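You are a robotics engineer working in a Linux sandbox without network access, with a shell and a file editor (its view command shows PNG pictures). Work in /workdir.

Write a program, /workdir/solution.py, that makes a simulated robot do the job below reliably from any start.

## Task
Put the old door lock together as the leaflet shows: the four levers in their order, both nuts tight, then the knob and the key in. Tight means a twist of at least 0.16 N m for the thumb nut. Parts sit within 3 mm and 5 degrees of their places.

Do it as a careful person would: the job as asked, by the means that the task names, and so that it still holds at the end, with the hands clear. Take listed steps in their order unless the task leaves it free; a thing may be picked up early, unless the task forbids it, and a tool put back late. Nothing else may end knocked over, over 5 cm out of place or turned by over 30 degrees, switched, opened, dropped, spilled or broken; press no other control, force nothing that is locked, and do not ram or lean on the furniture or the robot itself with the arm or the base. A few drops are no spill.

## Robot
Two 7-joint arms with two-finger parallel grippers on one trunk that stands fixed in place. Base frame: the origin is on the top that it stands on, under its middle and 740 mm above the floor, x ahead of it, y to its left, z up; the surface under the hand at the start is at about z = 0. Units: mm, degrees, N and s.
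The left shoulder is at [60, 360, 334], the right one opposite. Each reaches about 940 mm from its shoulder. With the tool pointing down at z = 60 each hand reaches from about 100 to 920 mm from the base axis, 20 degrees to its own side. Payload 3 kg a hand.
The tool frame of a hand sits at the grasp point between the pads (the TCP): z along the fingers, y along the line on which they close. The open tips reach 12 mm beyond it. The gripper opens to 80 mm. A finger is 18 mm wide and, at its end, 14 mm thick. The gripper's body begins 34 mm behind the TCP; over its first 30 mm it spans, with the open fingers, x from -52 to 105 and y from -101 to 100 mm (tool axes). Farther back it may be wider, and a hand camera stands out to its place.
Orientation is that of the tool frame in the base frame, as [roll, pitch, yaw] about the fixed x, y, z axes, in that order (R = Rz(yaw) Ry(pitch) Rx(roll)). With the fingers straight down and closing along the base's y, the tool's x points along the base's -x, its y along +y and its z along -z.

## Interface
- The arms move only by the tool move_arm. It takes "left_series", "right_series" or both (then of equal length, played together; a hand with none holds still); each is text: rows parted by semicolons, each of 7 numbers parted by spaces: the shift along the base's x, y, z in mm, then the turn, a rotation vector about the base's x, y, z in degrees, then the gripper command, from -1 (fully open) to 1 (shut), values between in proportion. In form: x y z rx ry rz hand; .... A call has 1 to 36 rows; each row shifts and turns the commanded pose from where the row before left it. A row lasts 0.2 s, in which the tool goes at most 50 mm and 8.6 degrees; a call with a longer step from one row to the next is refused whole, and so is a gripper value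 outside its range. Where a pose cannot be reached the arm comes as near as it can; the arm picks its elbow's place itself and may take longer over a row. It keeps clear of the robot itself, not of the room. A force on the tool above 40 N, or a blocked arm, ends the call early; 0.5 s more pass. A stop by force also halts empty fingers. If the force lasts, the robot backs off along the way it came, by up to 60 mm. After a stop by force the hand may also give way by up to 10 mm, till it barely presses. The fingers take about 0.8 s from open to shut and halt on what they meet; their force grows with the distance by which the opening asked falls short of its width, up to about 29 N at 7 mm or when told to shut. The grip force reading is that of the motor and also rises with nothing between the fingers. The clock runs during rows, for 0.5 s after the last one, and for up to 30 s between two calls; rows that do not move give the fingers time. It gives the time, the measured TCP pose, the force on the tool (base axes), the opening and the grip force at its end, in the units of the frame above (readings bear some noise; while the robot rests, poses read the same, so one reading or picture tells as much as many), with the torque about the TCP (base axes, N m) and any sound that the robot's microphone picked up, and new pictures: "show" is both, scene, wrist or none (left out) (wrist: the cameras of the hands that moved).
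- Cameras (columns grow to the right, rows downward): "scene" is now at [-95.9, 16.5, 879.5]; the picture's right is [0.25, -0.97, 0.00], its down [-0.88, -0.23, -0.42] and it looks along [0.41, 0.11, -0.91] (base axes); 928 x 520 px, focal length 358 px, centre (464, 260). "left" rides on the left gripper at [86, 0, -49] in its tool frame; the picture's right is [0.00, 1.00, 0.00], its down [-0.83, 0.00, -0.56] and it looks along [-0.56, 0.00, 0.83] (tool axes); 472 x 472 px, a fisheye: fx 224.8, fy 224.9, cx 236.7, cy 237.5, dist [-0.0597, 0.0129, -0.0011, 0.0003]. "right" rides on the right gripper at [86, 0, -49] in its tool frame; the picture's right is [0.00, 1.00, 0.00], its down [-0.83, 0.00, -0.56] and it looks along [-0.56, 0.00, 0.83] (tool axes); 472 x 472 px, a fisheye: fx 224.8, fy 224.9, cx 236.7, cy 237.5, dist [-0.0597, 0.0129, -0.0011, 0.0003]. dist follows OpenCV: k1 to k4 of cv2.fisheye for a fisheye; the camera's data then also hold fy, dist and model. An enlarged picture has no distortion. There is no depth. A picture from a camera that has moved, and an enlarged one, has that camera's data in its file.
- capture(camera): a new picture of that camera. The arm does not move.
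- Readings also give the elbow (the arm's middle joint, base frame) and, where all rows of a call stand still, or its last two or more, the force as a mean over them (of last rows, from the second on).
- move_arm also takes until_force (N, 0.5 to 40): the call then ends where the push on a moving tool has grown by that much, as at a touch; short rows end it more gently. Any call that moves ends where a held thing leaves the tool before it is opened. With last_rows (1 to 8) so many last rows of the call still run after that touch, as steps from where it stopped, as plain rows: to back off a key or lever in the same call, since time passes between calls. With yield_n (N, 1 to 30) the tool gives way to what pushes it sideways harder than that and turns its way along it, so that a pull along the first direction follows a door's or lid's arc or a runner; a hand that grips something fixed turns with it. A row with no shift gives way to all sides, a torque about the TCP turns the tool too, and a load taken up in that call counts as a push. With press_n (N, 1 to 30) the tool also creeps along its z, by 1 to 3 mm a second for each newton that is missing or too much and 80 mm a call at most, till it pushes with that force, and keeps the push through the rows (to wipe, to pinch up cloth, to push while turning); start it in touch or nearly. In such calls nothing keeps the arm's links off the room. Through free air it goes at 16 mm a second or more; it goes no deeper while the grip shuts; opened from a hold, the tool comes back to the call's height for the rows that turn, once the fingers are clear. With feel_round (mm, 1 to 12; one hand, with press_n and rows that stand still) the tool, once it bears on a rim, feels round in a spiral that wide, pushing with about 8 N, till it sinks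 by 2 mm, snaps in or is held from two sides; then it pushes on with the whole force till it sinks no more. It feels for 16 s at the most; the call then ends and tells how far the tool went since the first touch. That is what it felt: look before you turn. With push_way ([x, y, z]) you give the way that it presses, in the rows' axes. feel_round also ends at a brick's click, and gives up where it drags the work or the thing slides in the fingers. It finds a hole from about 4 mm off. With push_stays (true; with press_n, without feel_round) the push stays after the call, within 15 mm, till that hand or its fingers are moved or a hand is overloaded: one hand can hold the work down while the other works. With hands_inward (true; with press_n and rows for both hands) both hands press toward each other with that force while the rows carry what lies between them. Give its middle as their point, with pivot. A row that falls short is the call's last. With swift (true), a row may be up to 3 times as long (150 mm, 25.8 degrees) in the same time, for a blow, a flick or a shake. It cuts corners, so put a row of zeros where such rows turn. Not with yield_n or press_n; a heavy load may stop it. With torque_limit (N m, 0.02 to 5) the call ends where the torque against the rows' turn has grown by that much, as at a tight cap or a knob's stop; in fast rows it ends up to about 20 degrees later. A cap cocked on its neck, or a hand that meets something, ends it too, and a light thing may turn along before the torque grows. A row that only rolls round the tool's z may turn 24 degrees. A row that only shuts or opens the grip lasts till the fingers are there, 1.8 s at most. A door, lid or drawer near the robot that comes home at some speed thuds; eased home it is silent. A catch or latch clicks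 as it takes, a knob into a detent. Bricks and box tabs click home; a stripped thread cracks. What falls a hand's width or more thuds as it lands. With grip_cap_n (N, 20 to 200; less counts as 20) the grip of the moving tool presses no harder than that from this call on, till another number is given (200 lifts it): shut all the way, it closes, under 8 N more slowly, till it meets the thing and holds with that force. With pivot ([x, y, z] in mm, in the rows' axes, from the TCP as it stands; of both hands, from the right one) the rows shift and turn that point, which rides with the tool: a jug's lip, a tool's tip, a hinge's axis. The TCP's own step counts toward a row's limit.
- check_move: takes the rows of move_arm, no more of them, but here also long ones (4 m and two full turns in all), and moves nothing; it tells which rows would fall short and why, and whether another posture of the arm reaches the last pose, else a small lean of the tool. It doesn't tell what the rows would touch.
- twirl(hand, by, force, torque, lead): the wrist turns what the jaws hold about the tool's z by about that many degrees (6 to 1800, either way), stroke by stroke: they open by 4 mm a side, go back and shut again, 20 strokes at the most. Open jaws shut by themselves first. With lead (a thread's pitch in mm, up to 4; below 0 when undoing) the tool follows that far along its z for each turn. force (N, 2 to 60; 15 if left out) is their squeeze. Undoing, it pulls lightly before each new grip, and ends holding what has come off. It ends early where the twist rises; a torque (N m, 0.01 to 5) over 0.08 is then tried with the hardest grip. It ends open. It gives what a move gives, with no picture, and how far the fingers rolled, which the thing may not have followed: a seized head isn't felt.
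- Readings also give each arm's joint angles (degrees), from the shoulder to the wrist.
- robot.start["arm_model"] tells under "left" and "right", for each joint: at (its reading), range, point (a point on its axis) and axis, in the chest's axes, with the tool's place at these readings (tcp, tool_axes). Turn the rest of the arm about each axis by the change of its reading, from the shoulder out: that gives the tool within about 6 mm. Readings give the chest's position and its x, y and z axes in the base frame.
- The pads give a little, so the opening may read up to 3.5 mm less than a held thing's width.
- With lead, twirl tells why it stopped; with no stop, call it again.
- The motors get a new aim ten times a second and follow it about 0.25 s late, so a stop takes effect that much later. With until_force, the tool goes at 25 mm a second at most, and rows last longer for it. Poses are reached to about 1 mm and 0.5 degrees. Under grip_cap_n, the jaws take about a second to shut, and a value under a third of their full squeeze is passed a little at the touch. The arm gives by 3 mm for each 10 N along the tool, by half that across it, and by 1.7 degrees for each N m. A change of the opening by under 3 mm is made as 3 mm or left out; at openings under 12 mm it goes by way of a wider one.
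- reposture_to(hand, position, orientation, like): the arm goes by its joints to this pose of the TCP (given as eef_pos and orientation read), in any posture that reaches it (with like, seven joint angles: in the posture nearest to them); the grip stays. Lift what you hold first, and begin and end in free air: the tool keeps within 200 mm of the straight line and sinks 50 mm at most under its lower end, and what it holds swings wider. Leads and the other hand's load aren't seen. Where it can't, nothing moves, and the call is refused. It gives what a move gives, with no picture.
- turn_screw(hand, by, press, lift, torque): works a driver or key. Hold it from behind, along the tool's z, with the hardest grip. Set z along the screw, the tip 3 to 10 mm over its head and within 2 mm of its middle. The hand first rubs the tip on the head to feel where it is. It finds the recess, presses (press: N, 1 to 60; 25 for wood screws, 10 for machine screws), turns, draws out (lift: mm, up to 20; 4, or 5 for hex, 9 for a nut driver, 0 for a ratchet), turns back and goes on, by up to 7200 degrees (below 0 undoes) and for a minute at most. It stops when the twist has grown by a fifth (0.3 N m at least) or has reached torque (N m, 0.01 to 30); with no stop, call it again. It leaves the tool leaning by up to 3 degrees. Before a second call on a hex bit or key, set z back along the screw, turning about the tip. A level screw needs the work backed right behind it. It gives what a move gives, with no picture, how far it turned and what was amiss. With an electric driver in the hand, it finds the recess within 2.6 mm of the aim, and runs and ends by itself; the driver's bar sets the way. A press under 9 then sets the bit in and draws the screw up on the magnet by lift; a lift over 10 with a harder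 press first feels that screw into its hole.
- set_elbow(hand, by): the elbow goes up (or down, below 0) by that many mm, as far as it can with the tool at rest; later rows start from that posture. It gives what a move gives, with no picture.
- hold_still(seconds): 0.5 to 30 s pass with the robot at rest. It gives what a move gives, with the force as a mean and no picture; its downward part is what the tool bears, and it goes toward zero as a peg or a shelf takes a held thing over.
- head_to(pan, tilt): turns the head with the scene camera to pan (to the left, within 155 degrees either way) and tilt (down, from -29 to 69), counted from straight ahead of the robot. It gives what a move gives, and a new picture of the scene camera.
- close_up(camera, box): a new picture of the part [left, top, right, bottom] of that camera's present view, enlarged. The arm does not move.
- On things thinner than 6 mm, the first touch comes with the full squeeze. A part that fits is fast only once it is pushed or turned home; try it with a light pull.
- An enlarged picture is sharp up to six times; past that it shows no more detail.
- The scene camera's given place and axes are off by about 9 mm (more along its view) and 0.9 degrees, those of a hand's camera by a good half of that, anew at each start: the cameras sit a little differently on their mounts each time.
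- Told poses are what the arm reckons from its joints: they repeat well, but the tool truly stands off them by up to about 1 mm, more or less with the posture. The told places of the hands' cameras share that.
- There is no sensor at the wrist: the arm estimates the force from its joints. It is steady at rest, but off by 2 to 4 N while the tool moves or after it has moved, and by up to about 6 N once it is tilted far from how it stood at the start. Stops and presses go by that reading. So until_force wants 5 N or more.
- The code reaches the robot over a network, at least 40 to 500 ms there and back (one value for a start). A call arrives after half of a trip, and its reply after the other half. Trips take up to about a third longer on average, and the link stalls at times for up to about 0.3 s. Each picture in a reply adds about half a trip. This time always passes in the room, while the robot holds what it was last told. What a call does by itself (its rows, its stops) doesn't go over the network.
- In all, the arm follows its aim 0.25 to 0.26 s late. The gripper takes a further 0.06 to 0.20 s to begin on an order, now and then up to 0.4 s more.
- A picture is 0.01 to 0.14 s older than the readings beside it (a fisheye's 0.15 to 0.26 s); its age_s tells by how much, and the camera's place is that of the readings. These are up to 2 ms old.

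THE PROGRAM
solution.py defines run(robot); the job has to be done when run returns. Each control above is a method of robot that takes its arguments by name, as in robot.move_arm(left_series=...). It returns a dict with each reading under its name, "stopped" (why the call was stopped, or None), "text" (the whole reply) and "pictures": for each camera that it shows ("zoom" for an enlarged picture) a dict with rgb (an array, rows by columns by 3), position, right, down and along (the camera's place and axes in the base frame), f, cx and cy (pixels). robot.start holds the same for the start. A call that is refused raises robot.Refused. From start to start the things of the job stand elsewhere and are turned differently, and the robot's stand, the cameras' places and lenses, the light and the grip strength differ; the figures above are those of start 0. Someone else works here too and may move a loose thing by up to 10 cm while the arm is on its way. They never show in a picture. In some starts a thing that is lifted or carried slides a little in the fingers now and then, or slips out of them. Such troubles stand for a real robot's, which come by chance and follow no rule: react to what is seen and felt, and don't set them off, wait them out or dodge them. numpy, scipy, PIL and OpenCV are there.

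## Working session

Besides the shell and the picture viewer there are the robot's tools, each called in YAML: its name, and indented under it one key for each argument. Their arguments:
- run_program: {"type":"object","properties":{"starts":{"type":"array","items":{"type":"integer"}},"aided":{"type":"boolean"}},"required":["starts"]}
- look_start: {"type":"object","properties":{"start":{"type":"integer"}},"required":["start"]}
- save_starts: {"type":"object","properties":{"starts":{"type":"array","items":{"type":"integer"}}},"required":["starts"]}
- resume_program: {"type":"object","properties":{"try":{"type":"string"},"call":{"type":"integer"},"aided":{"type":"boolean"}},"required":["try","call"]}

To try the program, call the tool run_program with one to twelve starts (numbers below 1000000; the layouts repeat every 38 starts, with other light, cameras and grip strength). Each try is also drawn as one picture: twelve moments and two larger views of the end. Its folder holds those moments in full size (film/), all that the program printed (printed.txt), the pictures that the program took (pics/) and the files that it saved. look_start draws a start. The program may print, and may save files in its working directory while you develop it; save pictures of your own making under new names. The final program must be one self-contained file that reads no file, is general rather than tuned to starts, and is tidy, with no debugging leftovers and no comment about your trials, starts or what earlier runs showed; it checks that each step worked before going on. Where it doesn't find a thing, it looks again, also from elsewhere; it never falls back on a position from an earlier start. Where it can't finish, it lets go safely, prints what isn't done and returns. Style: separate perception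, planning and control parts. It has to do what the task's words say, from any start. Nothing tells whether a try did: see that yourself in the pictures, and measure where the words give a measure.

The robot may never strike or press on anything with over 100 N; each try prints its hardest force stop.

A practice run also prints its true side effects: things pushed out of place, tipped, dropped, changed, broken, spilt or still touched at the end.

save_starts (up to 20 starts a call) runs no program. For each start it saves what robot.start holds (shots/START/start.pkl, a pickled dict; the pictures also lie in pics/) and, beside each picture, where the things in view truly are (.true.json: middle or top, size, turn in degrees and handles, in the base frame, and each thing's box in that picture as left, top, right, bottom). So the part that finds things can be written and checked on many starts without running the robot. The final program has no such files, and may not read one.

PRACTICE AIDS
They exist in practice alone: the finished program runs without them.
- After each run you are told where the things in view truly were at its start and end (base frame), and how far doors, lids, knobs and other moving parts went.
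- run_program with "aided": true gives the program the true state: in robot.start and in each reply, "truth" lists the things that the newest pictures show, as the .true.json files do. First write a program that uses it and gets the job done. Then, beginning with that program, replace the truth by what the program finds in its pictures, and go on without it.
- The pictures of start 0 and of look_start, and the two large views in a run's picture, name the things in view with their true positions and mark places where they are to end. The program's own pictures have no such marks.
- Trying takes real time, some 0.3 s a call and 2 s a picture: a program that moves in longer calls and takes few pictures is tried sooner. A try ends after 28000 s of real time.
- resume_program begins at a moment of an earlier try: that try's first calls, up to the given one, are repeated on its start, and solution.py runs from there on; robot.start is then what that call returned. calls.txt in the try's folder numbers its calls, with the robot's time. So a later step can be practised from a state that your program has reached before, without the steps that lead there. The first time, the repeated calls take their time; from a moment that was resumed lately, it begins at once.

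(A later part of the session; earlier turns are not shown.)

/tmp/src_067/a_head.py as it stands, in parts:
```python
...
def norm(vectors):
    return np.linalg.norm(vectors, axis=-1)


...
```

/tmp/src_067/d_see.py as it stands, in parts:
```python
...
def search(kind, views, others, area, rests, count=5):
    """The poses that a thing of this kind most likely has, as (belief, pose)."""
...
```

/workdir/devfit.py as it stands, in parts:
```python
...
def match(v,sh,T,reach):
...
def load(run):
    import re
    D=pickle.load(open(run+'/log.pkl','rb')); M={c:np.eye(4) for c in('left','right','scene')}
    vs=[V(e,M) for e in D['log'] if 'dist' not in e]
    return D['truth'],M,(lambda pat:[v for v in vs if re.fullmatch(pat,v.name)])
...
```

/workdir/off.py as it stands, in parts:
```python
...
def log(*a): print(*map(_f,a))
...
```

```bash
cd /workdir; sed -n 360,701p src/g_job.py
```

```text
Step = namedtuple('Step', 'name base seat entry drop home focus')

STEPS = (
    Step('dead bolt', 'case', shift(-38, PIVOT[1], FLOOR), 18, 0, 4, [(38, 0, 0), (-40, 0, 0)]),
    *(Step(f'{material} lever', 'case', shift(-19, PIVOT[1], FLOOR + BOLT_PLATE + k * LEVER_PLATE),
           14.4 - k * LEVER_PLATE, max(5.8 - k * LEVER_PLATE, 3), max(9 - k * LEVER_PLATE, 4.8),
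           [(19, 0, 0), (-20, 0, 0)])
      for k, (material, *_) in enumerate(LEVERS)),
    Step('follower', 'case', shift(*KNOB_WAY, FLOOR), 3.4, 0, 1.7, [(0, 0, 0), (0, 15, 10), (0, -15, 10)]),
    Step('latch', 'case', shift(-16.1, LATCH_WAY, FLOOR), 18, 0, 3, [(-20, 0, 0), (-60, 0, 0), (60, 0, 0)]),
    Step('cover', 'case', shift(z=RIM), STUD_TOP - RIM, 0, 1.6, [(0, 0, 0), *raised(np.array(STUDS), 0)]),
    *(Step(f'{which} nut', 'case', shift(*stud, COVER_TOP), STUD_TOP - COVER_TOP, 4.3, 7.3, [(0, 0, 0), (0, 0, 15)])
      for which, stud in zip(('first', 'second'), STUDS)),
    Step('knob', 'follower', shift(z=5.5), 14.8, 0, 7, [(0, 0, 0), (0, 0, 20)]),
    Step('key', 'cover', shift(*KEY_WAY, FLOOR - RIM), 21, 1.8, 3.6, [(0, 0, 0), (-12, 0, 19), (0, 0, 66)]),
)


class Job:
    def __init__(self, robot):
        self.body = Body(robot)
        self.scene = Scene([arm.shoulder for arm in self.body.arms.values()])
        self.planner = Planner(self.body, self.scene)
        self.lookout = Lookout(self.body, self.scene, self.planner)
        self.handler = Handler(self.lookout)
        self.to_do = list(STEPS)
        watch(self)  #dev

    def run(self):
        try:
            self.lookout.explore()
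            reopenings = 2
            while self.to_do:
                mark(self.to_do[0].name)  #dev
                if self.to_do[0].name.endswith(('nut', 'knob')) and reopenings and self.lookout.cover_is_propped():
                    reopenings -= 1
                    self.reopen()
                if self.to_do[0].name == 'cover':
                    self.review(('black lever', 'follower'))
                self.do(self.to_do[0])
                self.to_do.pop(0)
        except Exception as trouble:
            log('STOPPED', trouble, '' if isinstance(trouble, Trouble) else __import__('traceback').format_exc())  #dev
            print(f'Stopped, because {trouble}. Not done: {", ".join(step.name for step in self.to_do)}.')
        self.handler.retire()

    def do(self, step):
        """Brings a part to its place. Its height and tilt there follow from what it rests on."""
        self.persist(self.advance, step)
        thing, seat = self.scene[step.name], self.seat(step)
        miss = inverse(seat) @ thing.pose
        thing.pose = seat @ shift(*miss[:2, 3]) @ yaw(heading(miss))
        self.scene.lock.append(thing)

    def reopen(self):
        """Takes off the cover and what came after it."""
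        while self.to_do[0].name != 'cover':
            self.to_do.insert(0, STEPS[-len(self.to_do) - 1])
            self.scene.lock.remove(self.scene[self.to_do[0].name])
            self.persist(self.take_off, self.to_do[0])

    def persist(self, action, step):
        """Repeats an action for a step till it tells that it is done, also where something goes wrong."""
        thing, reason = self.scene[step.name], 'it could not be gripped as needed'
        for count in range(1, 25):
            try:
                if self.body.loads:
                    raise Trouble('what a hand holds cannot be laid down')
                if count % 5 == 0:
                    self.lookout.reconsider(thing)
                self.find(thing)
                if action(step):
                    return
            except Lost:
                raise
            except Exception as trouble:
                log('TROUBLE', trouble, '' if isinstance(trouble, Trouble) else __import__('traceback').format_exc())  #dev
                reason, thing.inspected = trouble, False
                self.handler.recover()
        raise Trouble(f'the {thing.name} does not come to its place ({reason})')

    def advance(self, step):
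        """Does the next thing that a step needs; tells whether its part then sits in its place."""
        thing = self.scene[step.name]
        if 'nut' in step.name and self.lies_within(step, 7, 8):
            self.screw_down(step, hand := self.grip_in_lock(thing))
            self.body.rise(hand, 45)
        elif self.lies_within(step, 6, 8) and self.check(step):
            return True
        else:
            hand = self.move(thing, step)
        if hand is None:
            return False
        if step.name == 'key':
            return self.straighten(step)
        return self.check(step, hand) and (step.name != 'latch' or self.slide_home(step))

    def take_off(self, step):
        """Does the next thing that the undoing of a step needs; tells whether its part is off the lock."""
        thing = self.scene[step.name]
        if not self.lies_within(step, 20, 30):
            return True
        if 'nut' in step.name:
            self.unscrew(thing, self.grip_in_lock(thing))
            self.handler.recover()
        else:
            self.move(thing)
        return False

    def review(self, names):
        """Looks again at parts that later ones may have nudged, and puts them right if need be."""
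        for step in STEPS:
            if step.name in names and not self.check(step):
                self.scene.lock.remove(self.scene[step.name])
                self.do(step)

    def find(self, thing):
        """Locates a thing; if it does not show, things that lie on others are laid aside first."""
        while not self.lookout.locate(thing):
            on_top = [other for other in self.scene.others(*self.scene.lock)
                      if other.name in ('dead bolt', 'latch', 'cover') and other.corners[:, 2].max() > 26]
            if not on_top:
                raise Lost(f'the {thing.name} is not found')
            self.find(on_top[0])
            self.move(on_top[0])

    def seats(self, step):
        """The poses in which a part counts as in its place."""
        return self.scene[step.base].pose @ step.seat @ self.scene[step.name].kind.twins

    def seat(self, step):
        """The one of these poses that is turned most nearly as the part is."""
        seats = self.seats(step)
        return seats[turn_between(seats, self.scene[step.name].pose).argmin()]

    def lies_within(self, step, distance, angle):
        """Whether a part is thought to be that near to its seat."""
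        thing, seat = self.scene[step.name], self.seat(step)
        miss = step_between(seat @ shift(*thing.shape.middle), thing.pose @ shift(*thing.shape.middle))
        log('sits?', step.name, miss)  #dev
        return norm(miss[:3]) < distance and norm(miss[3:5] if 'nut' in step.name else miss[3:]) < angle

    def move(self, thing, step=None):
        """Takes a thing and brings it to its seat, or else a step nearer to it; with no step it is laid aside.
        Gives the hand, if it let go of the thing at its seat."""
        seats = shift(z=step.drop) @ self.seats(step) if step else None
        slant = 4 if 'nut' in thing.name else 20 if thing.name == 'knob' else 50
        hand = self.pick_up(thing, seats, slant)
        if hand is None:
            return None
        self.handler.lift(hand)
        for _ in range(4):
            plan = self.planner.plan(thing, [self.handler.hold(hand)], seats, slant + 3, least=-1)
            log('then', plan.where, plan.hold.grip, plan.hold.pose)  #dev
            if plan.where == 'seat':
                if self.insert(step, plan.hold):
                    return hand
            elif plan.where == 'hand':
                self.handler.hand_over(plan.hold, plan.then)
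                hand = plan.then.hand
            elif self.handler.lay_down(plan.hold):
                return None
        raise Trouble(f'there is no place for the {thing.name}')

    def pick_up(self, thing, seats, slant):
        """Grips a thing as suits its way to the seats and gives the hand; or only makes it easier to get at."""
        takes, spare = self.planner.takes(thing)
        in_the_way = self.scene.burdens(thing) or ([] if takes or seats is None else self.planner.blockers(thing))
        if in_the_way:
            log('in the way', in_the_way[0].name)  #dev
            self.find(in_the_way[0])
            self.move(in_the_way[0])
        elif not takes:
            self.handler.push(thing, self.planner.push(thing))
        else:
            plan = self.planner.plan(thing, takes, seats, slant)
            hold = plan.hold.before
            log('plan', thing.name, plan.where, hold.hand, hold.grip, hold.cost, plan.hold.cost, hold.posture, plan.hold.posture)  #dev
            self.handler.take(thing, hold, spare)
            return hold.hand
        return None

    def pictures(self, step, hand):
        """A view of a part and the whole lock, and a close one of where they meet."""
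        thing, focus = self.scene[step.name], np.array(step.focus, float)
        meeting = np.concatenate([carry(thing.pose, focus), carry(shift(z=step.entry) @ self.seat(step), focus[:1])])
        return [self.body.look(hand, np.concatenate([thing.corners, self.scene['case'].corners]), 4),
                self.body.look(hand, meeting, 16)]

    def aim(self, step, hand):
        """The tool pose that brings a held part to its seat, by what the hand's camera sees now."""
        views = self.pictures(step, hand)
        if step.name != 'cover':
            self.lookout.sight_lock(views)
        self.lookout.regard(hand, views + (self.lookout.side_views(hand) if step.name in ('knob', 'key') else []))
        thing, grip = self.body.loads[hand]
        seat = self.seat(step)
        if 'nut' in step.name:
            seat = seat @ yaw(heading(inverse(seat) @ thing.pose))
        return seat @ grip

    def insert(self, step, hold):
        """Lowers a held part into its seat and lets go; tells whether it did, or found it held otherwise."""
        hand, thing, body = hold.hand, self.scene[step.name], self.body
        if step.name == 'cover':
            self.lookout.sight_lock_past(hold)
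        self.lookout.travel(hand, shift(z=STANDOFF) @ hold.pose @ hold.grip, hold.posture)
        goal = self.aim(step, hand)
        if turn_between(goal, body.tool(hand)) > body.SMALL_TURN - 3:
            return False
        body.feel_to(hand, shift(z=step.entry + 9) @ goal)
        for _ in range(5):
            goal = self.aim(step, hand)
            point = carry(inverse(body.loads[hand][1]), np.array(step.focus[0], float))
            log('aim', step_between(body.tool(hand), goal), 'grip', body.loads[hand][1])  #dev
            body.settle(hand, shift(z=step.entry + 2.5) @ goal, point, 0.3)
            log('settled', step_between(body.tool(hand), goal))  #dev
            mark('hover ' + step.name)  #dev
            if self.press_home(step, hand, goal):
                break
            body.rise(hand, goal[2, 3] + step.entry + 9 - body.tool(hand)[2, 3])
        else:
            raise Trouble(f'the {thing.name} does not go in')
        if step.name == 'knob':
            self.turn_square(hand)
        if 'nut' in step.name:
            self.screw_down(step, hand)
        else:
            self.handler.release(hand, SEAT_SPARE)
        thing.pose = self.seat(step)
        body.rise(hand, 45)
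        return True

    def press_home(self, step, hand, goal):
        """Feels the held part down to its seat; tells whether it got there."""
        def is_home():
            return self.body.tool(hand)[2, 3] - goal[2, 3] < step.home

        self.body.feel_to(hand, shift(z=step.drop - 0.8) @ goal, 1.5)
        log('press', step_between(goal, self.body.tool(hand)), self.body.state[hand + '_contact_force'])  #dev
        if not is_home():
            self.body.feel_round(hand, 3, 8)
            log('felt', step_between(goal, self.body.tool(hand)), self.body.state[hand + '_contact_force'])  #dev
        return is_home()

    def turn_square(self, hand):
        """Turns the seated knob till the follower, which goes with it, stands square to the case."""
        follower, square = self.scene['follower'], self.scene.square_follower
        angle, tool = wrapped(heading(inverse(square) @ follower.pose), 180), self.body.tool(hand)
        for turn in (angle / 2, angle + np.clip(angle, -SPINDLE_PLAY, SPINDLE_PLAY), angle) if abs(angle) > 1 else ():
            self.body.feel_to(hand, square @ yaw(-turn) @ inverse(square) @ tool)
        follower.pose = square

    def grip_in_lock(self, thing, spare=TABLE_SPARE, slant=10):
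        """Grips a part where it sits; gives the hand."""
        holds = self.planner.holds(thing, thing.pose[None], self.planner.offers(thing), spare, slant=slant)[0]
        if not holds:
            raise Trouble(f'there is no way to grip the {thing.name}')
        self.handler.take(thing, holds[0], spare)
        return holds[0].hand

    def slide_home(self, step):
        """Moves the latch, which is free to slide, well to the middle of its place; tells whether it sits."""
        latch = self.scene[step.name]
        for _ in range(2):
            seat = self.seat(step)
            miss = (inverse(seat) @ latch.pose)[0, 3]
            log('latch miss', miss)  #dev
            if abs(miss) < 1.0:
                break
            latch.pose = seat @ shift(miss)
            hand = self.grip_in_lock(latch, SEAT_SPARE, 35)
            self.body.settle(hand, shift(*-miss * seat[:3, 0]) @ self.body.tool(hand), np.zeros(3), 0.3)
            self.handler.release(hand, SEAT_SPARE)
            self.body.rise(hand, 45)
            if not self.check(step, hand):
                return False
        return True

    def unscrew(self, nut, hand):
        """Turns a nut up its stud; if it comes off, it stays in the hand."""
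        height = self.body.tool(hand)[2, 3]
        for _ in range(3):
            self.body.twirl(hand, -1440, 0.6, -THREAD_PITCH)
            if self.body.opening(hand) < nut.kind.sites[0].width + 2:
                self.body.set_opening(hand, 0)
                nut.pose = shift(z=self.body.tool(hand)[2, 3] - height) @ nut.pose
                self.body.bear(hand, nut)
                self.handler.lift(hand)
                break

    def screw_down(self, step, hand):
        """Turns a nut down its stud till it is tight; where the fingers slide on it, a lesser twist has to show."""
        for by, torque in ((720, 0.25),) * 5 + ((90, 0.21), (90, 0.18)):
            if self.body.twirl(hand, by, torque, THREAD_PITCH):
                return
            deep = shift(*carry(self.seat(step), (FINGER_TIP + 4) * Z)) @ yaw(heading(self.body.tool(hand))) @ roll(180)
            self.body.feel_to(hand, deep, 2)
        raise Trouble(f'the {step.name} does not get tight')

    def straighten(self, step):
        """Stands the key upright if it leans in the keyhole, by centring its ring both ways; tells whether it sits."""
        key = self.scene[step.name]
        for leeway in (1.7, 1.9, 2.1, 2.4, 2.4):
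            if self.check(step) and self.lies_within(step, leeway, 4):
                return True
            key.pose = self.seat(step)
            for across in (Y, X):
                offers = [offer for offer in self.planner.offers(key)
                          if offer.grip[2, 3] > 60 and abs(offer.grip[:3, 1] @ across) > 0.9]
                for hold in self.planner.holds(key, key.pose[None], offers, 11, slant=20)[0][:1]:
                    self.handler.centre(hold, 11)
        return self.check(step)

    def is_seated(self, step, hand):
        """Whether a hand's camera shows a part in its place."""
        thing, believed = self.scene[step.name], self.scene[step.name].pose
        views = self.pictures(step, hand)
        if thing is not self.scene['cover']:
            self.lookout.sight_lock(views)
        seat = thing.pose = self.seat(step)
        pose = self.scene.track(thing, views, shift(*seat[:3, 3] + 8 * Z), (1.5, 1.5, 1.5, 3, 3, 3),
                                ((2, 2, 3, 0, 0, 3), 0.8), ((2, 2, 0, 4, 4, 0), 0.8), ((2, 2, 0, 9, 9, 0), 1.5))
        thing.pose = believed if pose is None else pose
        return pose is not None and self.lies_within(step, 2.4, 4)

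    def check(self, step, hand=None):
        """Whether a part sits in its place, seen by the hand that brought it or else from other sides."""
        thing, views = self.scene[step.name], []
        along = self.seat(step)[:3, 1] if step.name == 'key' else None
        if hand and along is None and self.is_seated(step, hand):
            return True
        for slant in (20, 30) if along is None else (50, 40):
            views += self.lookout.views_of(thing.middle, 60, 230, [slant], views, along=along)
            if views and self.is_seated(step, views[-1].camera.hand):
                return True
        thing.inspected = False
        return False


def run(robot):
    Job(robot).run()
```

```bash
cd /workdir; cat devtail.py | head -120; grep -c "slipped out" runs/0[456]*/printed.txt | grep -v ":0"; grep -n "def end_table_behind_leaflet" -A14 src/d2_scene.py; grep -n "def table_extent" -A32 src/d_see.py
```

```text
# ---- development only ----
import os as _os, pickle as _pickle, time as _time, warnings as _w
_w.filterwarnings('ignore', 'Gimbal')
np.set_printoptions(suppress=True, linewidth=220, precision=2)
_D = {'calls': 0, 'views': 0, 't0': _time.time()}
def _f(a):
    if isinstance(a, np.ndarray) and a.shape == (4, 4):
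        e = Rotation.from_matrix(a[:3, :3]).as_euler('xyz', degrees=True)
        return '<%.1f %.1f %.1f | %.1f %.1f %.1f>' % (*a[:3, 3], *e)
    if isinstance(a, (float, np.floating)): return '%.2f' % a
    return str(a)
def log(*a):
    with open('log.txt', 'a') as f: f.write('[%d v%d %ds] ' % (_D['calls'], _D['views'], _time.time() - _D['t0']) + ' '.join(map(_f, a)) + '\n')
def watch(job):
    body, scene = job.body, job.scene
    _D.update(body=body, scene=scene, job=job); _os.makedirs('v', exist_ok=True)
    _pickle.dump({k: v for k, v in body.robot.start.items() if k != 'truth'}, open('start.pkl', 'wb'))
def snapshot():
    b, s = _D['body'], _D['scene']
    return dict(poses={n: t.pose for n, t in s.things.items()}, corr={h: c.correction for h, c in b.cameras.items()}, lock=[t.name for t in s.lock],
                loads={h: (t.name, g) for h, (t, g) in b.loads.items()}, commands=dict(b.commands), calls=_D['calls'], gaps=dict(b.gaps),
                table=s.table, inspected={n: t.inspected for n, t in s.things.items()}, fallen=[n for n, t in s.things.items() if t.fallen], to_do=[t.name for t in _D['job'].to_do],
                state={k: v for k, v in b.state.items() if k not in ('pictures', 'truth', 'arm_model')})
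def mark(name):
    _pickle.dump(snapshot(), open('state_%03d_%s.pkl' % (_D['calls'], name.replace(' ', '_')), 'wb')); import resource; log('=====', name, '(%d MB)' % (resource.getrusage(0).ru_maxrss / 1000))
_call = Body.call
def _logged_call(self, control, **arguments):
    if control != 'close_up' and _D.get('pending'):
        for k in _D.pop('pending'): _pickle.dump(snapshot(), open('v/%03d.after' % k, 'wb'))
    _D['calls'] += 1
    try: reply = _call(self, control, **arguments)
    except Slip as e: log('SLIP', e, self.state['stopped']); raise
    except Trouble as e: log('REFUSED', e, str(arguments)[:400], self.state['left_joint angles'], self.state['right_joint angles']); _D['calls'] -= 1; raise
    if reply.get('stopped'): log('stopped', control, reply['stopped'])
    with open('replies.txt', 'a') as f: f.write('#%d %s %s\n%s\n' % (_D['calls'], control, str(arguments)[:300], reply['text'][:2500].split('truth')[0]))
    if control == 'close_up':
        p = dict(reply['pictures']['zoom']); cv2.imwrite('v/%03d.png' % _D['views'], np.asarray(p.pop('rgb'))[..., ::-1])
        h = arguments['camera']
        _pickle.dump(dict(pic=p, hand=h, tool=self.tool(h), opening=self.opening(h), before=snapshot(), truth=reply.get('truth')), open('v/%03d.pkl' % _D['views'], 'wb'))
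        _D.setdefault('pending', []).append(_D['views']); _D['views'] += 1
    return reply
Body.call = _logged_call
_run = run
def _unplain(o):
    if isinstance(o, dict): return np.array(o['__a']) if '__a' in o else {k: _unplain(v) for k, v in o.items()}
    return [_unplain(v) for v in o] if isinstance(o, list) else o
def _resumed(robot):
    import base64
    st, start = _unplain(_pickle.loads(base64.b64decode(_SAVED)))
    class R:
        def __getattr__(self, k): return start if k == 'start' else getattr(robot, k)
    job = Job(R()); b, s = job.body, job.scene
    b.state = {**b.state, **st['state'], **robot.start}
    for n, p in st['poses'].items(): s[n].pose = p; s[n].inspected = st['inspected'][n]; s[n].fallen = n in st.get('fallen', ())
    for h, c in st['corr'].items(): b.cameras[h].correction = c
    s.lock = [s[n] for n in st['lock']]; s.table = st['table']
    b.loads = {h: (s[n], g) for h, (n, g) in st['loads'].items()}; b.commands = st['commands']; b.gaps = st['gaps']
    job.to_do = [t for t in STEPS if t.name in st['to_do']]; _D['calls'] = st['calls']
    job.lookout.explore = lambda: None
    return job
def run(robot):
    try:
        if '_SAVED' in globals(): globals().get('experiment', Job.run)(_resumed(robot))
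        else: _run(robot)
    except Exception:
        import traceback; log(traceback.format_exc()); print(traceback.format_exc()[-700:])
    mark('end')
runs/052_start33/printed.txt:1
53:    def end_table_behind_leaflet(self):
54-        """The leaflet stands at the back of the table, which bounds where the wall can be."""
55-        near, far, right, left = self.table
56-        self.table = near, np.clip(far, *self['leaflet'].pose[0, 3] + np.array([110, 235])), right, left
57-
58-    def neighbours(self, thing, reach):
59-        """The loose things within reach of a thing, the nearest first."""
60-        tree = cKDTree(carry(thing.pose, thing.shape.cloud))
61-        gaps = {other: tree.query(carry(other.pose, thinned(other.shape.cloud, 400)))[0].min()
62-                for other in self.others(thing, *self.lock) if other.kind.loose}
63-        return sorted((other for other in gaps if gaps[other] < reach), key=gaps.get)
64-
65-    def burdens(self, thing):
66-        """The loose things that lie on a thing."""
67-        def over(upper, lower):
458:def table_extent(views, others):
459-    """The rectangle (x0, x1, y0, y1) round the table top: where the views show the tint of the wood ahead."""
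460-    xs, ys = np.arange(-200, 1000, 10), np.arange(-1000, 1001, 10)
461-    cells = lattice(xs, ys, [0])
462-    ahead = np.all(np.abs(cells[:, :2] - [300, 0]) < [200, 400], 1)
463-    alike, seen = np.zeros((2, len(cells)))
464-    for view in views:
465-        pixels, shown = view.project(cells)[0], view.shows(cells, others)
466-        tint = 255 * view.look_up(np.dstack(tints(view.rgb, 2)[1:]), pixels)
467-        sample = shown & ahead & (view.look_up(view.colours['wood'], pixels) > 0.5)
468-        if sample.sum() > 300:
469-            alike += shown & (norm(tint - np.median(tint[sample], 0)) < 0.11)
470-            seen += shown
471-    gain = ((alike - 0.25 * seen) / np.maximum(seen, 1)).reshape(len(xs), len(ys))
472-
473-    def best_run(values):
474-        sums = np.concatenate([[0], np.cumsum(values)])
475-        return slice(*np.unravel_index(np.triu(sums - sums[:, None]).argmax(), (len(sums),) * 2))
476-
477-    columns = best_run(gain[(xs > 100) & (xs < 500)].sum(0))
478-    rows = best_run(gain[:, columns].sum(1))
479-    return (*xs[rows][[0, -1]], *ys[columns][[0, -1]])
480-
481-
482-def find_leaflet(views, area, others):
483-    """The leaflet's pose, by where paper borders on wood along its front sheet; and how clearly it does."""
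484-    foot = [(x, 0, 0, -1) for x in np.linspace(-195, 195, 12)]
485-    sides = [(side * 210, up, side, 0) for side in (1, -1) for up in np.linspace(20, 130, 6)]
486-    border = np.array(foot + sides)
487-    pose, ranges = yaw(-90), [np.arange(*area[:2], 20), np.arange(*area[2:], 20), range(-40, 41, 5)]
488-    for gap in (16, 7, 3):
489-        poses = np.array([yaw(angle) @ shift(*-pose[:3, 3]) @ pose for angle in ranges[2]])
490-        places = pose[:3, 3] + lattice(*ranges[:2], [0])
```

```bash
cd /workdir; cat > /tmp/slips.py <<'E'
import glob,re,pickle,os,numpy as np
np.set_printoptions(suppress=True,precision=0)
for lg in sorted(glob.glob('runs/*/log.txt')):
    run=os.path.dirname(lg)
    L=open(lg).read().split('\n')
    if not os.path.exists(run+'/replies.txt'): continue
    R=open(run+'/replies.txt').read()
    for l in L:
        m=re.match(r'\[(\d+) v(\d+) \d+s\] SLIP the (.*) slipped out of the fingers (.*)',l)
        if not m: continue
        c,v,name=int(m[1]),int(m[2]),m[3]
        prev=re.findall(r'#%d .*?\n(.*?)(?=\n#\d+ |\Z)'%(c-1),R,re.S)
        nxt=re.findall(r'#%d (.*?)\n(.*?)(?=\n#\d+ |\Z)'%(c+1),R,re.S)
        def pos(t): return [np.array(eval(x)) for x in re.findall(r'(?:left|right)_eef_pos: (\[.*?\])',t)]
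        a=pos(prev[-1]) if prev else []; b=pos(nxt[-1][1]) if nxt else []
        k=int(np.argmax([np.linalg.norm(x-y) for x,y in zip(a,b)])) if a and b else None
        land=None
        for vv in range(v,v+8):
            f=run+'/v/%03d.pkl'%vv
            if os.path.exists(f):
                try: t=pickle.load(open(f,'rb'))['truth']
                except Exception as e: t=None
                for th in t or []:
                    if name.split()[-1] in th['name'] and (name.split()[0] in th['name'] or 'nut' in name):
                        land=th.get('middle',th.get('top')); break
            if land: break
        ctl=[x.split()[3] for x in open(run+'/calls.txt') if x.split()[0]==str(c)]
        print(run[5:],c,name,ctl,m[4][:30],'from',a[k] if k is not None else None,'to',b[k] if k is not None else None,'land',land)
E
python3 /tmp/slips.py 2>&1 | tail -60
```

```text
017_start19 223 steel lever ['reposture_to'] stopped (right hand): the held from None to None land None
018_start19 209 steel lever ['reposture_to'] stopped (left hand): the held  from None to None land None
018_start19 262 copper lever ['move_arm'] stopped in row 5 (left hand):  from [336. 493.  26.] to [336. 493.  91.] land None
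024_start22 140 dead bolt ['move_arm'] stopped in row 5 (left hand):  from [179.  64.  17.] to [179.  65.  82.] land None
037_start0 778 key ['move_arm'] stopped in row 4 (right hand): from [353. 132.  85.] to [353. 132. 136.] land None
037_start0 825 key ['move_arm'] stopped in row 14 (right hand) from None to None land None
037_start36 229 steel lever ['reposture_to'] stopped (right hand): the held from None to None land None
037_start36 403 latch ['move_arm'] stopped in row 4 (right hand): from [ 516. -476.   14.] to [ 516. -475.   58.] land None
038_start0 321 latch ['move_arm'] stopped in row 14 (left hand): from None to None land None
038_start22 277 follower ['move_arm'] stopped in row 5 (right hand): from [ 448. -252.   23.] to [ 448. -253.   88.] land None
038_start22 324 follower ['reposture_to'] stopped (right hand): the held from [453.  79. 104.] to [453.  80. 110.] land None
038_start22 403 follower ['move_arm'] stopped in row 5 (right hand): from [449.  80.  13.] to [449.  81.  78.] land None
038_start22 479 follower ['reposture_to'] stopped (left hand): the held  from None to None land None
040_start4 288 follower ['reposture_to'] stopped (left hand): the held  from [376. -94. 112.] to [ 371. -120.  121.] land None
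040_start4 433 first nut ['move_arm'] stopped in row 5 (left hand):  from [392.  42.  18.] to [391.  42.  83.] land None
040_start5 204 latch ['reposture_to'] stopped (left hand): the held  from None to None land None
040_start5 411 latch ['move_arm'] stopped in row 5 (left hand):  from [504. 405.  13.] to [503. 405.  78.] land None
040_start9 534 knob ['move_arm'] stopped in row 5 (left hand):  from [ 142. -229.   56.] to [ 143. -229.  121.] land None
041_start8 444 first nut ['move_arm'] stopped in row 4 (left hand):  from [ 127. -129.   16.] to [ 127. -129.   68.] land None
042_start10 255 black lever ['move_arm'] stopped in row 4 (right hand): from [247. 208.  26.] to [247. 207.  80.] land None
042_start15 210 copper lever ['reposture_to'] stopped (left hand): the held  from None to None land None
042_start15 399 first nut ['move_arm'] stopped in row 4 (right hand): from [ 557. -351.   17.] to [ 557. -351.   68.] land None
049_start4 421 first nut ['move_arm'] stopped in row 5 (left hand):  from [392.  38.  17.] to [391.  38.  82.] land None
049_start4 449 first nut ['move_arm'] stopped in row 5 (right hand): from [369.  72.  14.] to [369.  71.  79.] land None
049_start4 490 first nut ['reposture_to'] stopped (left hand): the held  from [438.  82. 222.] to [469. 170. 166.] land None
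050_start19 469 knob ['move_arm'] stopped in row 5 (right hand): from [ 439. -149.   56.] to [ 439. -150.  119.] land None
050_start19 542 knob ['move_arm'] stopped in row 4 (left hand):  from [451. 257.  26.] to [450. 257.  73.] land None
050_start20 175 latch ['move_arm'] stopped in row 4 (left hand):  from [316. 439.  30.] to [315. 439.  75.] land None
050_start20 363 latch ['reposture_to'] stopped (left hand): the held  from None to None land None
050_start22 443 second nut ['move_arm'] stopped in row 5 (right hand): from [ 427. -518.   16.] to [ 427. -517.   82.] land None
050_start22 466 second nut ['reposture_to'] stopped (right hand): the held from None to None land None
052_start26 414 cover ['reposture_to'] stopped (left hand): the held  from [ 250. -313.  171.] to [ 326. -196.  120.] land None
052_start32 134 dead bolt ['move_arm'] stopped in row 4 (left hand):  from [172.  -9.  16.] to [172.  -8.  66.] land None
052_start33 268 latch ['move_arm'] stopped in row 5 (left hand):  from [412. 193.  19.] to [412. 193.  77.] land None
052_start33 733 latch ['reposture_to'] stopped (left hand): the held  from None to None land None
052_start33 1009 latch ['reposture_to'] stopped (left hand): the held  from [581. 244. 149.] to [513. 149.  96.] land None
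053_start20 386 cover ['move_arm'] stopped in row 4 (left hand):  from [ 300. -176.   21.] to [ 301. -177.   64.] land None
053_start33 291 black lever ['move_arm'] stopped in row 4 (right hand): from [335. 233.  26.] to [336. 233.  80.] land None
053_start43 190 latch ['reposture_to'] stopped (left hand): the held  from None to None land None
053_start43 338 black lever ['reposture_to'] stopped (right hand): the held from [263. 311. 156.] to [274.  82. 110.] land None
057_start43 491 black lever ['move_arm'] stopped in row 4 (right hand): from [252.  69.  48.] to [248.  70.  87.] land None
060_start44 139 dead bolt ['move_arm'] stopped in row 4 (right hand): from [327. 338.  31.] to [327. 338.  82.] land None
060_start44 165 dead bolt ['move_arm'] stopped in row 4 (right hand): from [321. 340.  33.] to [322. 340.  83.] land None
060_start56 373 latch ['move_arm'] stopped in row 8 (left hand):  from None to None land None
060_start59 201 latch ['reposture_to'] stopped (left hand): the held  from None to None land None
060_start59 343 follower ['move_arm'] stopped in row 5 (left hand):  from [336. 391.  23.] to [335. 391.  79.] land None
060_start59 366 follower ['reposture_to'] stopped (left hand): the held  from None to None land None
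060_start59 465 follower ['move_arm'] stopped in row 5 (right hand): from [251.  98.  14.] to [250.  98.  78.] land None
060_start59 569 follower ['move_arm'] stopped in row 5 (right hand): from [250. 100.  14.] to [250. 100.  79.] land None
060_start59 633 follower ['move_arm'] stopped in row 5 (right hand): from [250. 100.  14.] to [250. 100.  78.] land None
061_start62 262 steel lever ['move_arm'] stopped in row 4 (right hand): from [260. 260.  25.] to [260. 260.  81.] land None
061_start62 519 first nut ['reposture_to'] stopped (left hand): the held  from None to None land None
061_start62 591 second nut ['move_arm'] stopped in row 4 (left hand):  from [472. -59.  17.] to [472. -60.  67.] land None
062_start92 215 copper lever ['move_arm'] stopped in row 4 (left hand):  from [384. 348.  25.] to [384. 347.  75.] land None
063_start96 313 follower ['move_arm'] stopped in row 5 (right hand): from [452. -13.  23.] to [452. -13.  79.] land None
063_start96 740 key ['move_arm'] stopped in row 4 (left hand):  from [ 441. -234.   72.] to [ 441. -234.  118.] land None
064_start100 323 black lever ['move_arm'] stopped in row 4 (right hand): from [266. 310.  26.] to [266. 310.  72.] land None
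064_start100 374 follower ['move_arm'] stopped in row 5 (left hand):  from [442. 140.  17.] to [442. 140.  77.] land None
064_start100 400 follower ['move_arm'] stopped in row 5 (right hand): from [445. 162.  17.] to [444. 162.  82.] land None
064_start100 522 cover ['reposture_to'] stopped (left hand): the held  from [ 363. -118.  125.] to [402. -22. 151.] land None
```

```bash
cd /workdir; ls runs/064_start100 | head -30; ls runs/064_start100/v | head -5; python3 - <<'E'
import pickle,glob
f=sorted(glob.glob('runs/064_start100/v/*.pkl'))
print(len(f))
t=pickle.load(open(f[50],'rb'))['truth']; print(type(t), str(t)[:600])
E
grep -n -A6 "SLIP" runs/060_start59/log.txt | cut -c1-200 | head -30
```

```text
calls.txt
film
film.png
log.txt
pics
printed.txt
replies.txt
solution.py
start.pkl
state_065_calibrated.pkl
state_124_dead_bolt.pkl
state_124_explored.pkl
state_148_hover_dead_bolt.pkl
state_153_brass_lever.pkl
state_213_hover_brass_lever.pkl
state_218_steel_lever.pkl
state_244_hover_steel_lever.pkl
state_249_copper_lever.pkl
state_305_hover_copper_lever.pkl
state_310_black_lever.pkl
state_357_hover_black_lever.pkl
state_362_follower.pkl
state_465_hover_follower.pkl
state_471_latch.pkl
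state_495_hover_latch.pkl
state_502_cover.pkl
state_554_hover_cover.pkl
state_559_first_nut.pkl
state_632_hover_first_nut.pkl
state_643_second_nut.pkl
000.after
000.pkl
000.png
001.after
001.pkl
254
<class 'list'> [{'name': 'dead bolt', 'centre': [287.0, 399.0, 26.0], 'size': [100.0, 26.0, 16.0], 'yaw': 129.0, 'tilt': 0, 'foot_top_z': [17.0, 34.0]}, {'name': 'brass lock lever', 'centre': [269.0, 360.0, 16.0], 'size': [58.0, 20.0, 2.0], 'yaw': -6.0, 'tilt': 0, 'foot_top_z': [15.0, 18.0]}, {'name': 'steel lock lever', 'centre': [258.0, 260.0, 16.0], 'size': [58.0, 20.0, 2.0], 'yaw': -6.0, 'tilt': 0, 'foot_top_z': [15.0, 18.0]}, {'name': 'copper lock lever', 'centre': [274.0, 409.0, 16.0], 'size': [58.0, 20.0, 2.0], 'yaw': -6.0, 'tilt': 0, 'foot_top_z': [15.0, 18.0]}, {'name': 'black lock lever', 'centre':
89:[201 v90 584s] SLIP the latch slipped out of the fingers stopped (left hand): the held thing left the tool; the commanded pose is now the measured one
90-[201 v90 584s] TROUBLE the latch slipped out of the fingers 
91-[208 v92 598s] refine brass lever 0.95 <385.6 260.2 15.6 | -0.6 0.2 6.7> [0.95 0.91 0.91 0.91 0.91 0.85]
92-[208 v92 598s] flat? 0.85 0.91 <385.4 260.1 15.0 | -0.0 0.0 6.7>
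93-[208 v92 598s] sits? brass lever [ 57.75 340.96  -3.9    0.15  -0.08  96.71]
94-[208 v92 599s] plan brass lever seat left <3.0 0.0 9.2 | 180.0 0.0 180.0> 1.57 2.46 [ 16.89  16.3   -0.01 163.01  -0.02   0.69  23.55] [ 58.78  28.15   0.14 131.88   0.21  20.02 -31.35]
95-[212 v93 607s] track brass lever 0.95 [ 0.3  -0.1   0.01  0.   -0.    0.05]
--
194:[343 v134 867s] SLIP the follower slipped out of the fingers stopped in row 5 (left hand): the held thing left the tool; the commanded pose is now the measured one
195-[343 v134 867s] TROUBLE the follower slipped out of the fingers 
196-[349 v136 875s] candidate follower 0.42 <344.7 407.8 0.1 | -1.1 2.1 60.8>
197-[353 v138 889s] refine follower 0.76 <341.5 401.9 9.1 | 93.4 -78.7 149.8> [0.76 0.76 0.76 0.76 0.75 0.75]
198-[353 v138 889s] flat? 0.56 0.82 <341.6 401.9 9.0 | 162.9 -90.0 80.3>
199-[353 v138 889s] sits? follower [ -2.39 550.1  -17.24 -91.32  12.32 -29.7 ]
200-[353 v138 891s] plan follower table left <7.6 1.6 11.8 | 180.0 -60.0 -168.0> 5.64 8.93 [ -18.68   17.53    2.02  155.63   37.43   35.44 -169.49] [ 37.24  26.96   6.11 138.75  20.3   57.53   6.31]
--
208:[366 v141 918s] SLIP the follower slipped out of the fingers stopped (left hand): the held thing left the tool; the commanded pose is now the measured one
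209-[366 v141 918s] TROUBLE the follower slipped out of the fingers 
210-[372 v143 929s] candidate follower 0.42 <343.9 342.5 -2.3 | 1.5 1.4 82.8>
211-[377 v145 948s] refine follower 0.71 <338.8 332.9 17.6 | 146.9 -49.8 99.6> [0.71 0.71 0.71 0.71 0.71 0.71]
212-[377 v145 948s] chosen <338.7 332.9 17.6 | -146.8 49.7 -80.4> 110.59 109.79
213-[377 v145 948s] sits? follower [  -5.39  479.35  -14.07 -125.86    6.56  -32.05]
214-[377 v145 970s] plan follower hand right <-6.2 -1.3 0.9 | -0.0 45.0 12.0> 9.75 9.75 [76.57 56.93 -8.96 81.77 -8.29 31.41 11.88] [ 56.11 -23.95  -9.37 155.31  63.91  31.26 -62.39]
--
260:[465 v181 1228s] SLIP the follower slipped out of the fingers stopped in row 5 (right hand): the held thing left the tool; the commanded pose is now the measured one
261-[465 v181 1228s] TROUBLE the follower slipped out of the fingers 
262-[471 v183 1236s] candidate follower 0.44 <248.3 98.0 0.7 | -1.0 -4.3 157.2>
263-[475 v185 1251s] refine follower 0.64 <251.0 97.5 20.1 | -179.9 0.1 -27.4> [0.64 0.64 0.64 0.63 0.63 0.63]
264-[475 v185 1251s] chosen <251.0 97.5 20.1 | 179.8 -0.1 152.6> 90.70 90.63
265-[475 v185 1251s] flat? 0.69 0.69 <251.0 97.5 20.3 | 180.0 -0.0 152.7>
```

```bash
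cd /workdir; cat > /tmp/slips.py <<'E'
import glob,re,pickle,os,numpy as np
np.set_printoptions(suppress=True,precision=0)
def pos(t): return [np.array(eval(x)) for x in re.findall(r'(?:left|right)_eef_pos: (\[.*?\])',t)]
for lg in sorted(glob.glob('runs/*/log.txt')):
    run=os.path.dirname(lg)
    L=open(lg).read().split('\n')
    if not os.path.exists(run+'/replies.txt'): continue
    R=open(run+'/replies.txt').read()
    ent=[(int(a),b,pos(t)) for a,b,t in re.findall(r'#(\d+) (\w+) .*?\n(.*?)(?=\n#\d+ |\Z)',R,re.S)]
    calls={int(x.split()[0]):x.split() for x in open(run+'/calls.txt')}
    for l in L:
        m=re.match(r'\[(\d+) v(\d+) \d+s\] SLIP the (.*) slipped out of the fingers (.*)',l)
        if not m: continue
        c,v,name=int(m[1]),int(m[2]),m[3]
        if calls.get(c,[0]*4)[3]!='reposture_to': continue
        k=0 if 'left' in m[4] else 1
        a=[p[k] for n,_,p in ent if n<c and len(p)==2][-1:]; b=[p[k] for n,_,p in ent if n>c and len(p)==2][:1]
        land=None
        for vv in range(v,v+200):
            f=run+'/v/%03d.pkl'%vv
            if os.path.exists(f):
                try: t=pickle.load(open(f,'rb'))['truth']
                except Exception as e: t=None
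                c2=[th.get('centre') for th in t or [] if name.split()[-1] in th['name'] and (name.split()[0] in th['name'] or 'nut' in name)]
                if c2: land=c2; break
        d=min(np.linalg.norm(np.array(x[:2])-b[0][:2]) for x in land) if land and b else None
        print(run[5:],c,name,'dt %.1f'%(float(calls[c][1])-float(calls[c-1][1])),'from',*a,'stop',*b,'land',land,'d',None if d is None else round(d))
E
python3 /tmp/slips.py 2>&1 | tail -40
```

```text
017_start19 199 steel lever dt 2.3 from [287. 351.  95.] stop [332. 271.  99.] land [[327.0, 288.0, 9.0]] d 18
017_start19 223 steel lever dt 2.8 from [364. 577. 496.] stop [364. 577. 496.] land [[341.0, 75.0, 26.0]] d 503
018_start19 209 steel lever dt 2.2 from [285. 352.  93.] stop [323. 294.  97.] land [[318.0, 307.0, 13.0]] d 14
037_start36 229 steel lever dt 3.5 from [365. 576. 496.] stop [365. 576. 496.] land [[233.0, 51.0, 1.0]] d 542
Traceback (most recent call last):
  File "/tmp/slips.py", line 10, in <module>
    calls={int(x.split()[0]):x.split() for x in open(run+'/calls.txt')}
                                                ~~~~^^^^^^^^^^^^^^^^^^
FileNotFoundError: [Errno 2] No such file or directory: 'runs/038_start19/calls.txt'
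```

```bash
cd /workdir; sed -i "s|if not os.path.exists(run+'/replies.txt'): continue|if not os.path.exists(run+'/replies.txt') or not os.path.exists(run+'/calls.txt'): continue|" /tmp/slips.py; python3 /tmp/slips.py 2>&1 | tail -40; cp solution.py /tmp/keep_final.py; sed -n 1,140p src/a_head.py | grep -n -i "speed\|pace" 
```

```text
017_start19 199 steel lever dt 2.3 from [287. 351.  95.] stop [332. 271.  99.] land [[327.0, 288.0, 9.0]] d 18
017_start19 223 steel lever dt 2.8 from [364. 577. 496.] stop [364. 577. 496.] land [[341.0, 75.0, 26.0]] d 503
018_start19 209 steel lever dt 2.2 from [285. 352.  93.] stop [323. 294.  97.] land [[318.0, 307.0, 13.0]] d 14
037_start36 229 steel lever dt 3.5 from [365. 576. 496.] stop [365. 576. 496.] land [[233.0, 51.0, 1.0]] d 542
038_start22 324 follower dt 1.9 from [364. 576. 496.] stop [364. 576. 496.] land [[451.0, 73.0, 9.0]] d 510
038_start22 479 follower dt 9.3 from [452.  80.  79.] stop [445. 131. 102.] land [[400.0, 104.0, 9.0]] d 53
040_start4 288 follower dt 1.7 from [376. -94. 112.] stop [ 371. -120.  121.] land [[371.0, -112.0, 27.0]] d 8
040_start5 204 latch dt 3.1 from [279. 457.  89.] stop [534. 509. 139.] land [[482.0, 451.0, 11.0]] d 79
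042_start15 210 copper lever dt 4.3 from [267. 423.  82.] stop [361. 113. 139.] land [[371.0, 114.0, 9.0]] d 10
049_start4 490 first nut dt 2.1 from [438.  82. 222.] stop [469. 170. 166.] land [[320.0, -587.0, 8.0], [489.0, 88.0, 13.0]] d 85
050_start20 363 latch dt 9.2 from [569. 466.  78.] stop [620. 252. 374.] land [[682.0, 274.0, 6.0]] d 66
050_start22 466 second nut dt 31.7 from [364. 576. 496.] stop [364. 576. 496.] land [[443.0, -532.0, 13.0], [355.0, -42.0, 45.0]] d 618
052_start26 414 cover dt 3.1 from [ 250. -313.  171.] stop [ 326. -196.  120.] land [[333.0, -184.0, 32.0]] d 14
052_start33 733 latch dt 3.4 from [553. 192.  79.] stop [560. 219. 152.] land [[547.0, 209.0, 6.0]] d 16
052_start33 1009 latch dt 2.9 from [581. 244. 149.] stop [513. 149.  96.] land None d None
053_start43 190 latch dt 2.1 from [499. 440.  88.] stop [518. 601.  88.] land [[499.0, 558.0, 6.0]] d 47
053_start43 338 black lever dt 2.5 from [365. 576. 496.] stop [365. 576. 496.] land [[259.0, 83.0, 24.0]] d 505
060_start59 201 latch dt 6.6 from [386. 252.  84.] stop [591. 438. 151.] land [[578.0, 431.0, 11.0]] d 14
060_start59 366 follower dt 6.2 from [346. 412.  82.] stop [348. 330. 145.] land [[344.0, 340.0, 12.0]] d 11
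061_start62 519 first nut dt 7.9 from [ 147. -221.   81.] stop [ 246. -166.   97.] land [[229.0, -182.0, 8.0], [471.0, -60.0, 8.0]] d 24
064_start100 522 cover dt 2.5 from [ 363. -118.  125.] stop [402. -22. 151.] land [[439.0, -32.0, 29.0]] d 38
135:    return items[np.linspace(0, len(items) - 1, count).astype(int)] if len(items) > count else items
```

```bash
cd /workdir; cat > /tmp/carry.py <<'E'
import glob,re,pickle,os,sys,numpy as np
np.set_printoptions(suppress=True,precision=0)
tot=0;bad=0
for lg in sorted(glob.glob('runs/06[0-4]*/log.txt')):
    run=os.path.dirname(lg)
    if not os.path.exists(run+'/replies.txt'): continue
    R=open(run+'/replies.txt').read()
    L=open(lg).read()
    tab=re.findall(r'table \((.*)\)',L)
    marks=[(int(a),b) for a,b in re.findall(r'\[(\d+) v\d+ \d+s\] ===== ([a-z ]+)',L)]
    st=sorted(glob.glob(run+'/state_*explored.pkl'))
    if not st: continue
    s=pickle.load(open(st[0],'rb')); out=[]
    for n,args,t in re.findall(r'#(\d+) reposture_to (.*?)\n(.*?)(?=\n#\d+ |\Z)',R,re.S):
        h='left' if "'left'" in args else 'right'
        f=float(re.search(h+r'_gripper_force: ([\d.]+)',t)[1]); p=np.array(eval(re.search(h+r'_eef_pos: (\[.*?\])',t)[1]))
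        if f>10:
            tot+=1
            if p[2]>260 or p[0]>s['table'][1]-130:
                bad+=1; out.append('%s %s %s'%(n,[m for c,m in marks if c<int(n)][-1].strip(),p))
    print(run[5:],np.array(s['table']),s['poses']['leaflet'][:2,3],'; '.join(out))
print(tot,bad)
E
python3 /tmp/carry.py; cat off.py
```

```text
060_start44 [ -60.  780. -600.  710.] [580. 138.] 
060_start47 [-200.  660. -750.  550.] [543. -18.] 202 steel lever [ 530. -334.  299.]; 204 steel lever [ 530. -334.   78.]; 235 steel lever [ 540. -335.  232.]
060_start50 [-200.  730. -600.  710.] [603.  91.] 
060_start53 [ -60.  770. -650.  650.] [634. -58.] 
060_start56 [ -60.  780. -750.  560.] [ 620. -113.] 511 second nut [617. 298. 438.]
060_start59 [ -60.  770. -750.  580.] [617. -22.] 687 follower [253.  99. 303.]
061_start44 [ -60.  780. -600.  710.] [580. 138.] 364 latch [598. 516. 438.]
061_start59 [ -60.  770. -750.  570.] [617. -24.] 471 latch [620. 334. 438.]
061_start62 [ -60.  780. -650.  650.] [634. -30.] 
061_start65 [ -60.  780. -640.  650.] [637.  63.] 
061_start68 [ -70.  780. -660.  790.] [644. -60.] 
061_start71 [ -60.  783. -740.  550.] [ 551. -194.] 304 follower [491.  -2. 438.]; 343 latch [391.  -2. 303.]; 361 latch [ 550. -228.  370.]; 362 latch [ 568. -597.  438.]; 385 latch [ 559. -613.  438.]
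062_start77 [ -60.  770. -460.  860.] [637.  68.] 132 dead bolt [419. -71. 438.]; 159 dead bolt [ 613. -275.  438.]; 160 dead bolt [565.  23. 287.]
062_start80 [ -60.  790. -810.  530.] [617. -70.] 
062_start83 [ -70.  780. -750.  560.] [ 613. -106.] 445 second nut [381.  99. 437.]
062_start86 [ -60.  780. -750.  550.] [ 617. -193.] 494 second nut [430.  60. 437.]
062_start89 [ -60.  770. -750.  580.] [ 643. -112.] 501 second nut [403.  83. 437.]
062_start92 [ -60.  780. -750.  560.] [ 600. -106.] 453 second nut [ 500. -506.  302.]; 454 second nut [ 651. -191.  328.]; 455 second nut [529. 202. 306.]
063_start77 [ -60.  770. -460.  860.] [637.  64.] 138 dead bolt [418. -70. 438.]; 165 dead bolt [ 614. -273.  439.]; 166 dead bolt [563.  25. 287.]; 308 copper lever [341.   9. 294.]
063_start95 [ -70.  780. -600.  720.] [621. -23.] 
063_start96 [ -60.  790. -600.  700.] [620. -19.] 473 follower [347.   8. 353.]; 474 follower [347.   8. 303.]; 550 latch [600. 208. 439.]; 708 knob [428. -63. 438.]
063_start97 [ -80.  790. -750.  550.] [617. -27.] 
063_start98 [ -60.  790. -750.  550.] [614. -70.] 
063_start99 [ -70.  780. -700.  600.] [604.  -9.] 479 second nut [620. 359. 438.]; 512 second nut [621. 358. 438.]
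064_start100 [ -60.  770. -640.  650.] [637. -29.] 433 follower [343. -10. 301.]
064_start101 [ -60.  770. -750.  580.] [ 620. -153.] 
064_start102 [ -80.  770. -700.  600.] [603.  43.] 
064_start103 [ -80.  770. -650.  650.] [634.  62.] 
064_start77 [ -60.  770. -460.  860.] [637.  66.] 135 dead bolt [418. -70. 438.]; 166 dead bolt [ 614. -277.  438.]; 167 dead bolt [565.  23. 286.]
064_start97 [ -80.  790. -750.  550.] [617. -19.] 243 brass lever [ 573. -134.  438.]
711 36
# offline job from a saved state: from off import *; job=offline('016',119)
from dv import *
exec(compile(source(),'sol','exec'))
def _f(a):
    if isinstance(a, np.ndarray) and a.shape == (4, 4):
        e = Rotation.from_matrix(a[:3, :3]).as_euler('xyz', degrees=True)
        return '<%.1f %.1f %.1f | %.1f %.1f %.1f>' % (*a[:3, 3], *e)
    if isinstance(a, (float, np.floating)): return '%.2f' % a
    return str(a)
def log(*a): print(*map(_f,a))
def mark(*a): pass
def watch(*a): pass
def rundir(run): return run if run.startswith('runs') else 'runs/'+run if os.path.isdir('runs/'+run) else sorted(glob.glob('runs/'+run+'*'))[0]
def apply(job,st):
    b,s=job.body,job.scene
    b.state={**b.state,**st['state']}
    for n,p in st['poses'].items():
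        if n in s.things: s[n].pose=p; s[n].inspected=st['inspected'][n]; s[n].fallen=n in st.get('fallen',())
    for h,c in st['corr'].items(): b.cameras[h].correction=c
    s.lock=[s[n] for n in st['lock']]; s.table=st['table']
    b.loads={h:(s[n],g) for h,(n,g) in st['loads'].items()}; b.commands=st['commands']; b.gaps=st['gaps']
    job.to_do=[t for t in STEPS if t.name in st['to_do']]
def offline(run,call=None,view=None):
    run=rundir(run)
    class R: start=pickle.load(open(run+'/start.pkl','rb'))
    job=Job(R); job.dir=run
    if call is not None: apply(job,pickle.load(open(sorted(glob.glob(run+'/state_%03d_*'%call))[0],'rb')))
    if view is not None: apply(job,pickle.load(open('%s/v/%03d.pkl'%(run,view),'rb'))['before'])
    return job
def view(job,k):
    d=pickle.load(open('%s/v/%03d.pkl'%(job.dir,k),'rb')); p=dict(d['pic']); p['rgb']=np.array(Image.open('%s/v/%03d.png'%(job.dir,k)).convert('RGB'))
    v=View(p,job.body.cameras[d['hand']],d['tool'],d['opening']); v.name='v%d %s'%(k,d['hand'][0]); v.d=d; return v
```

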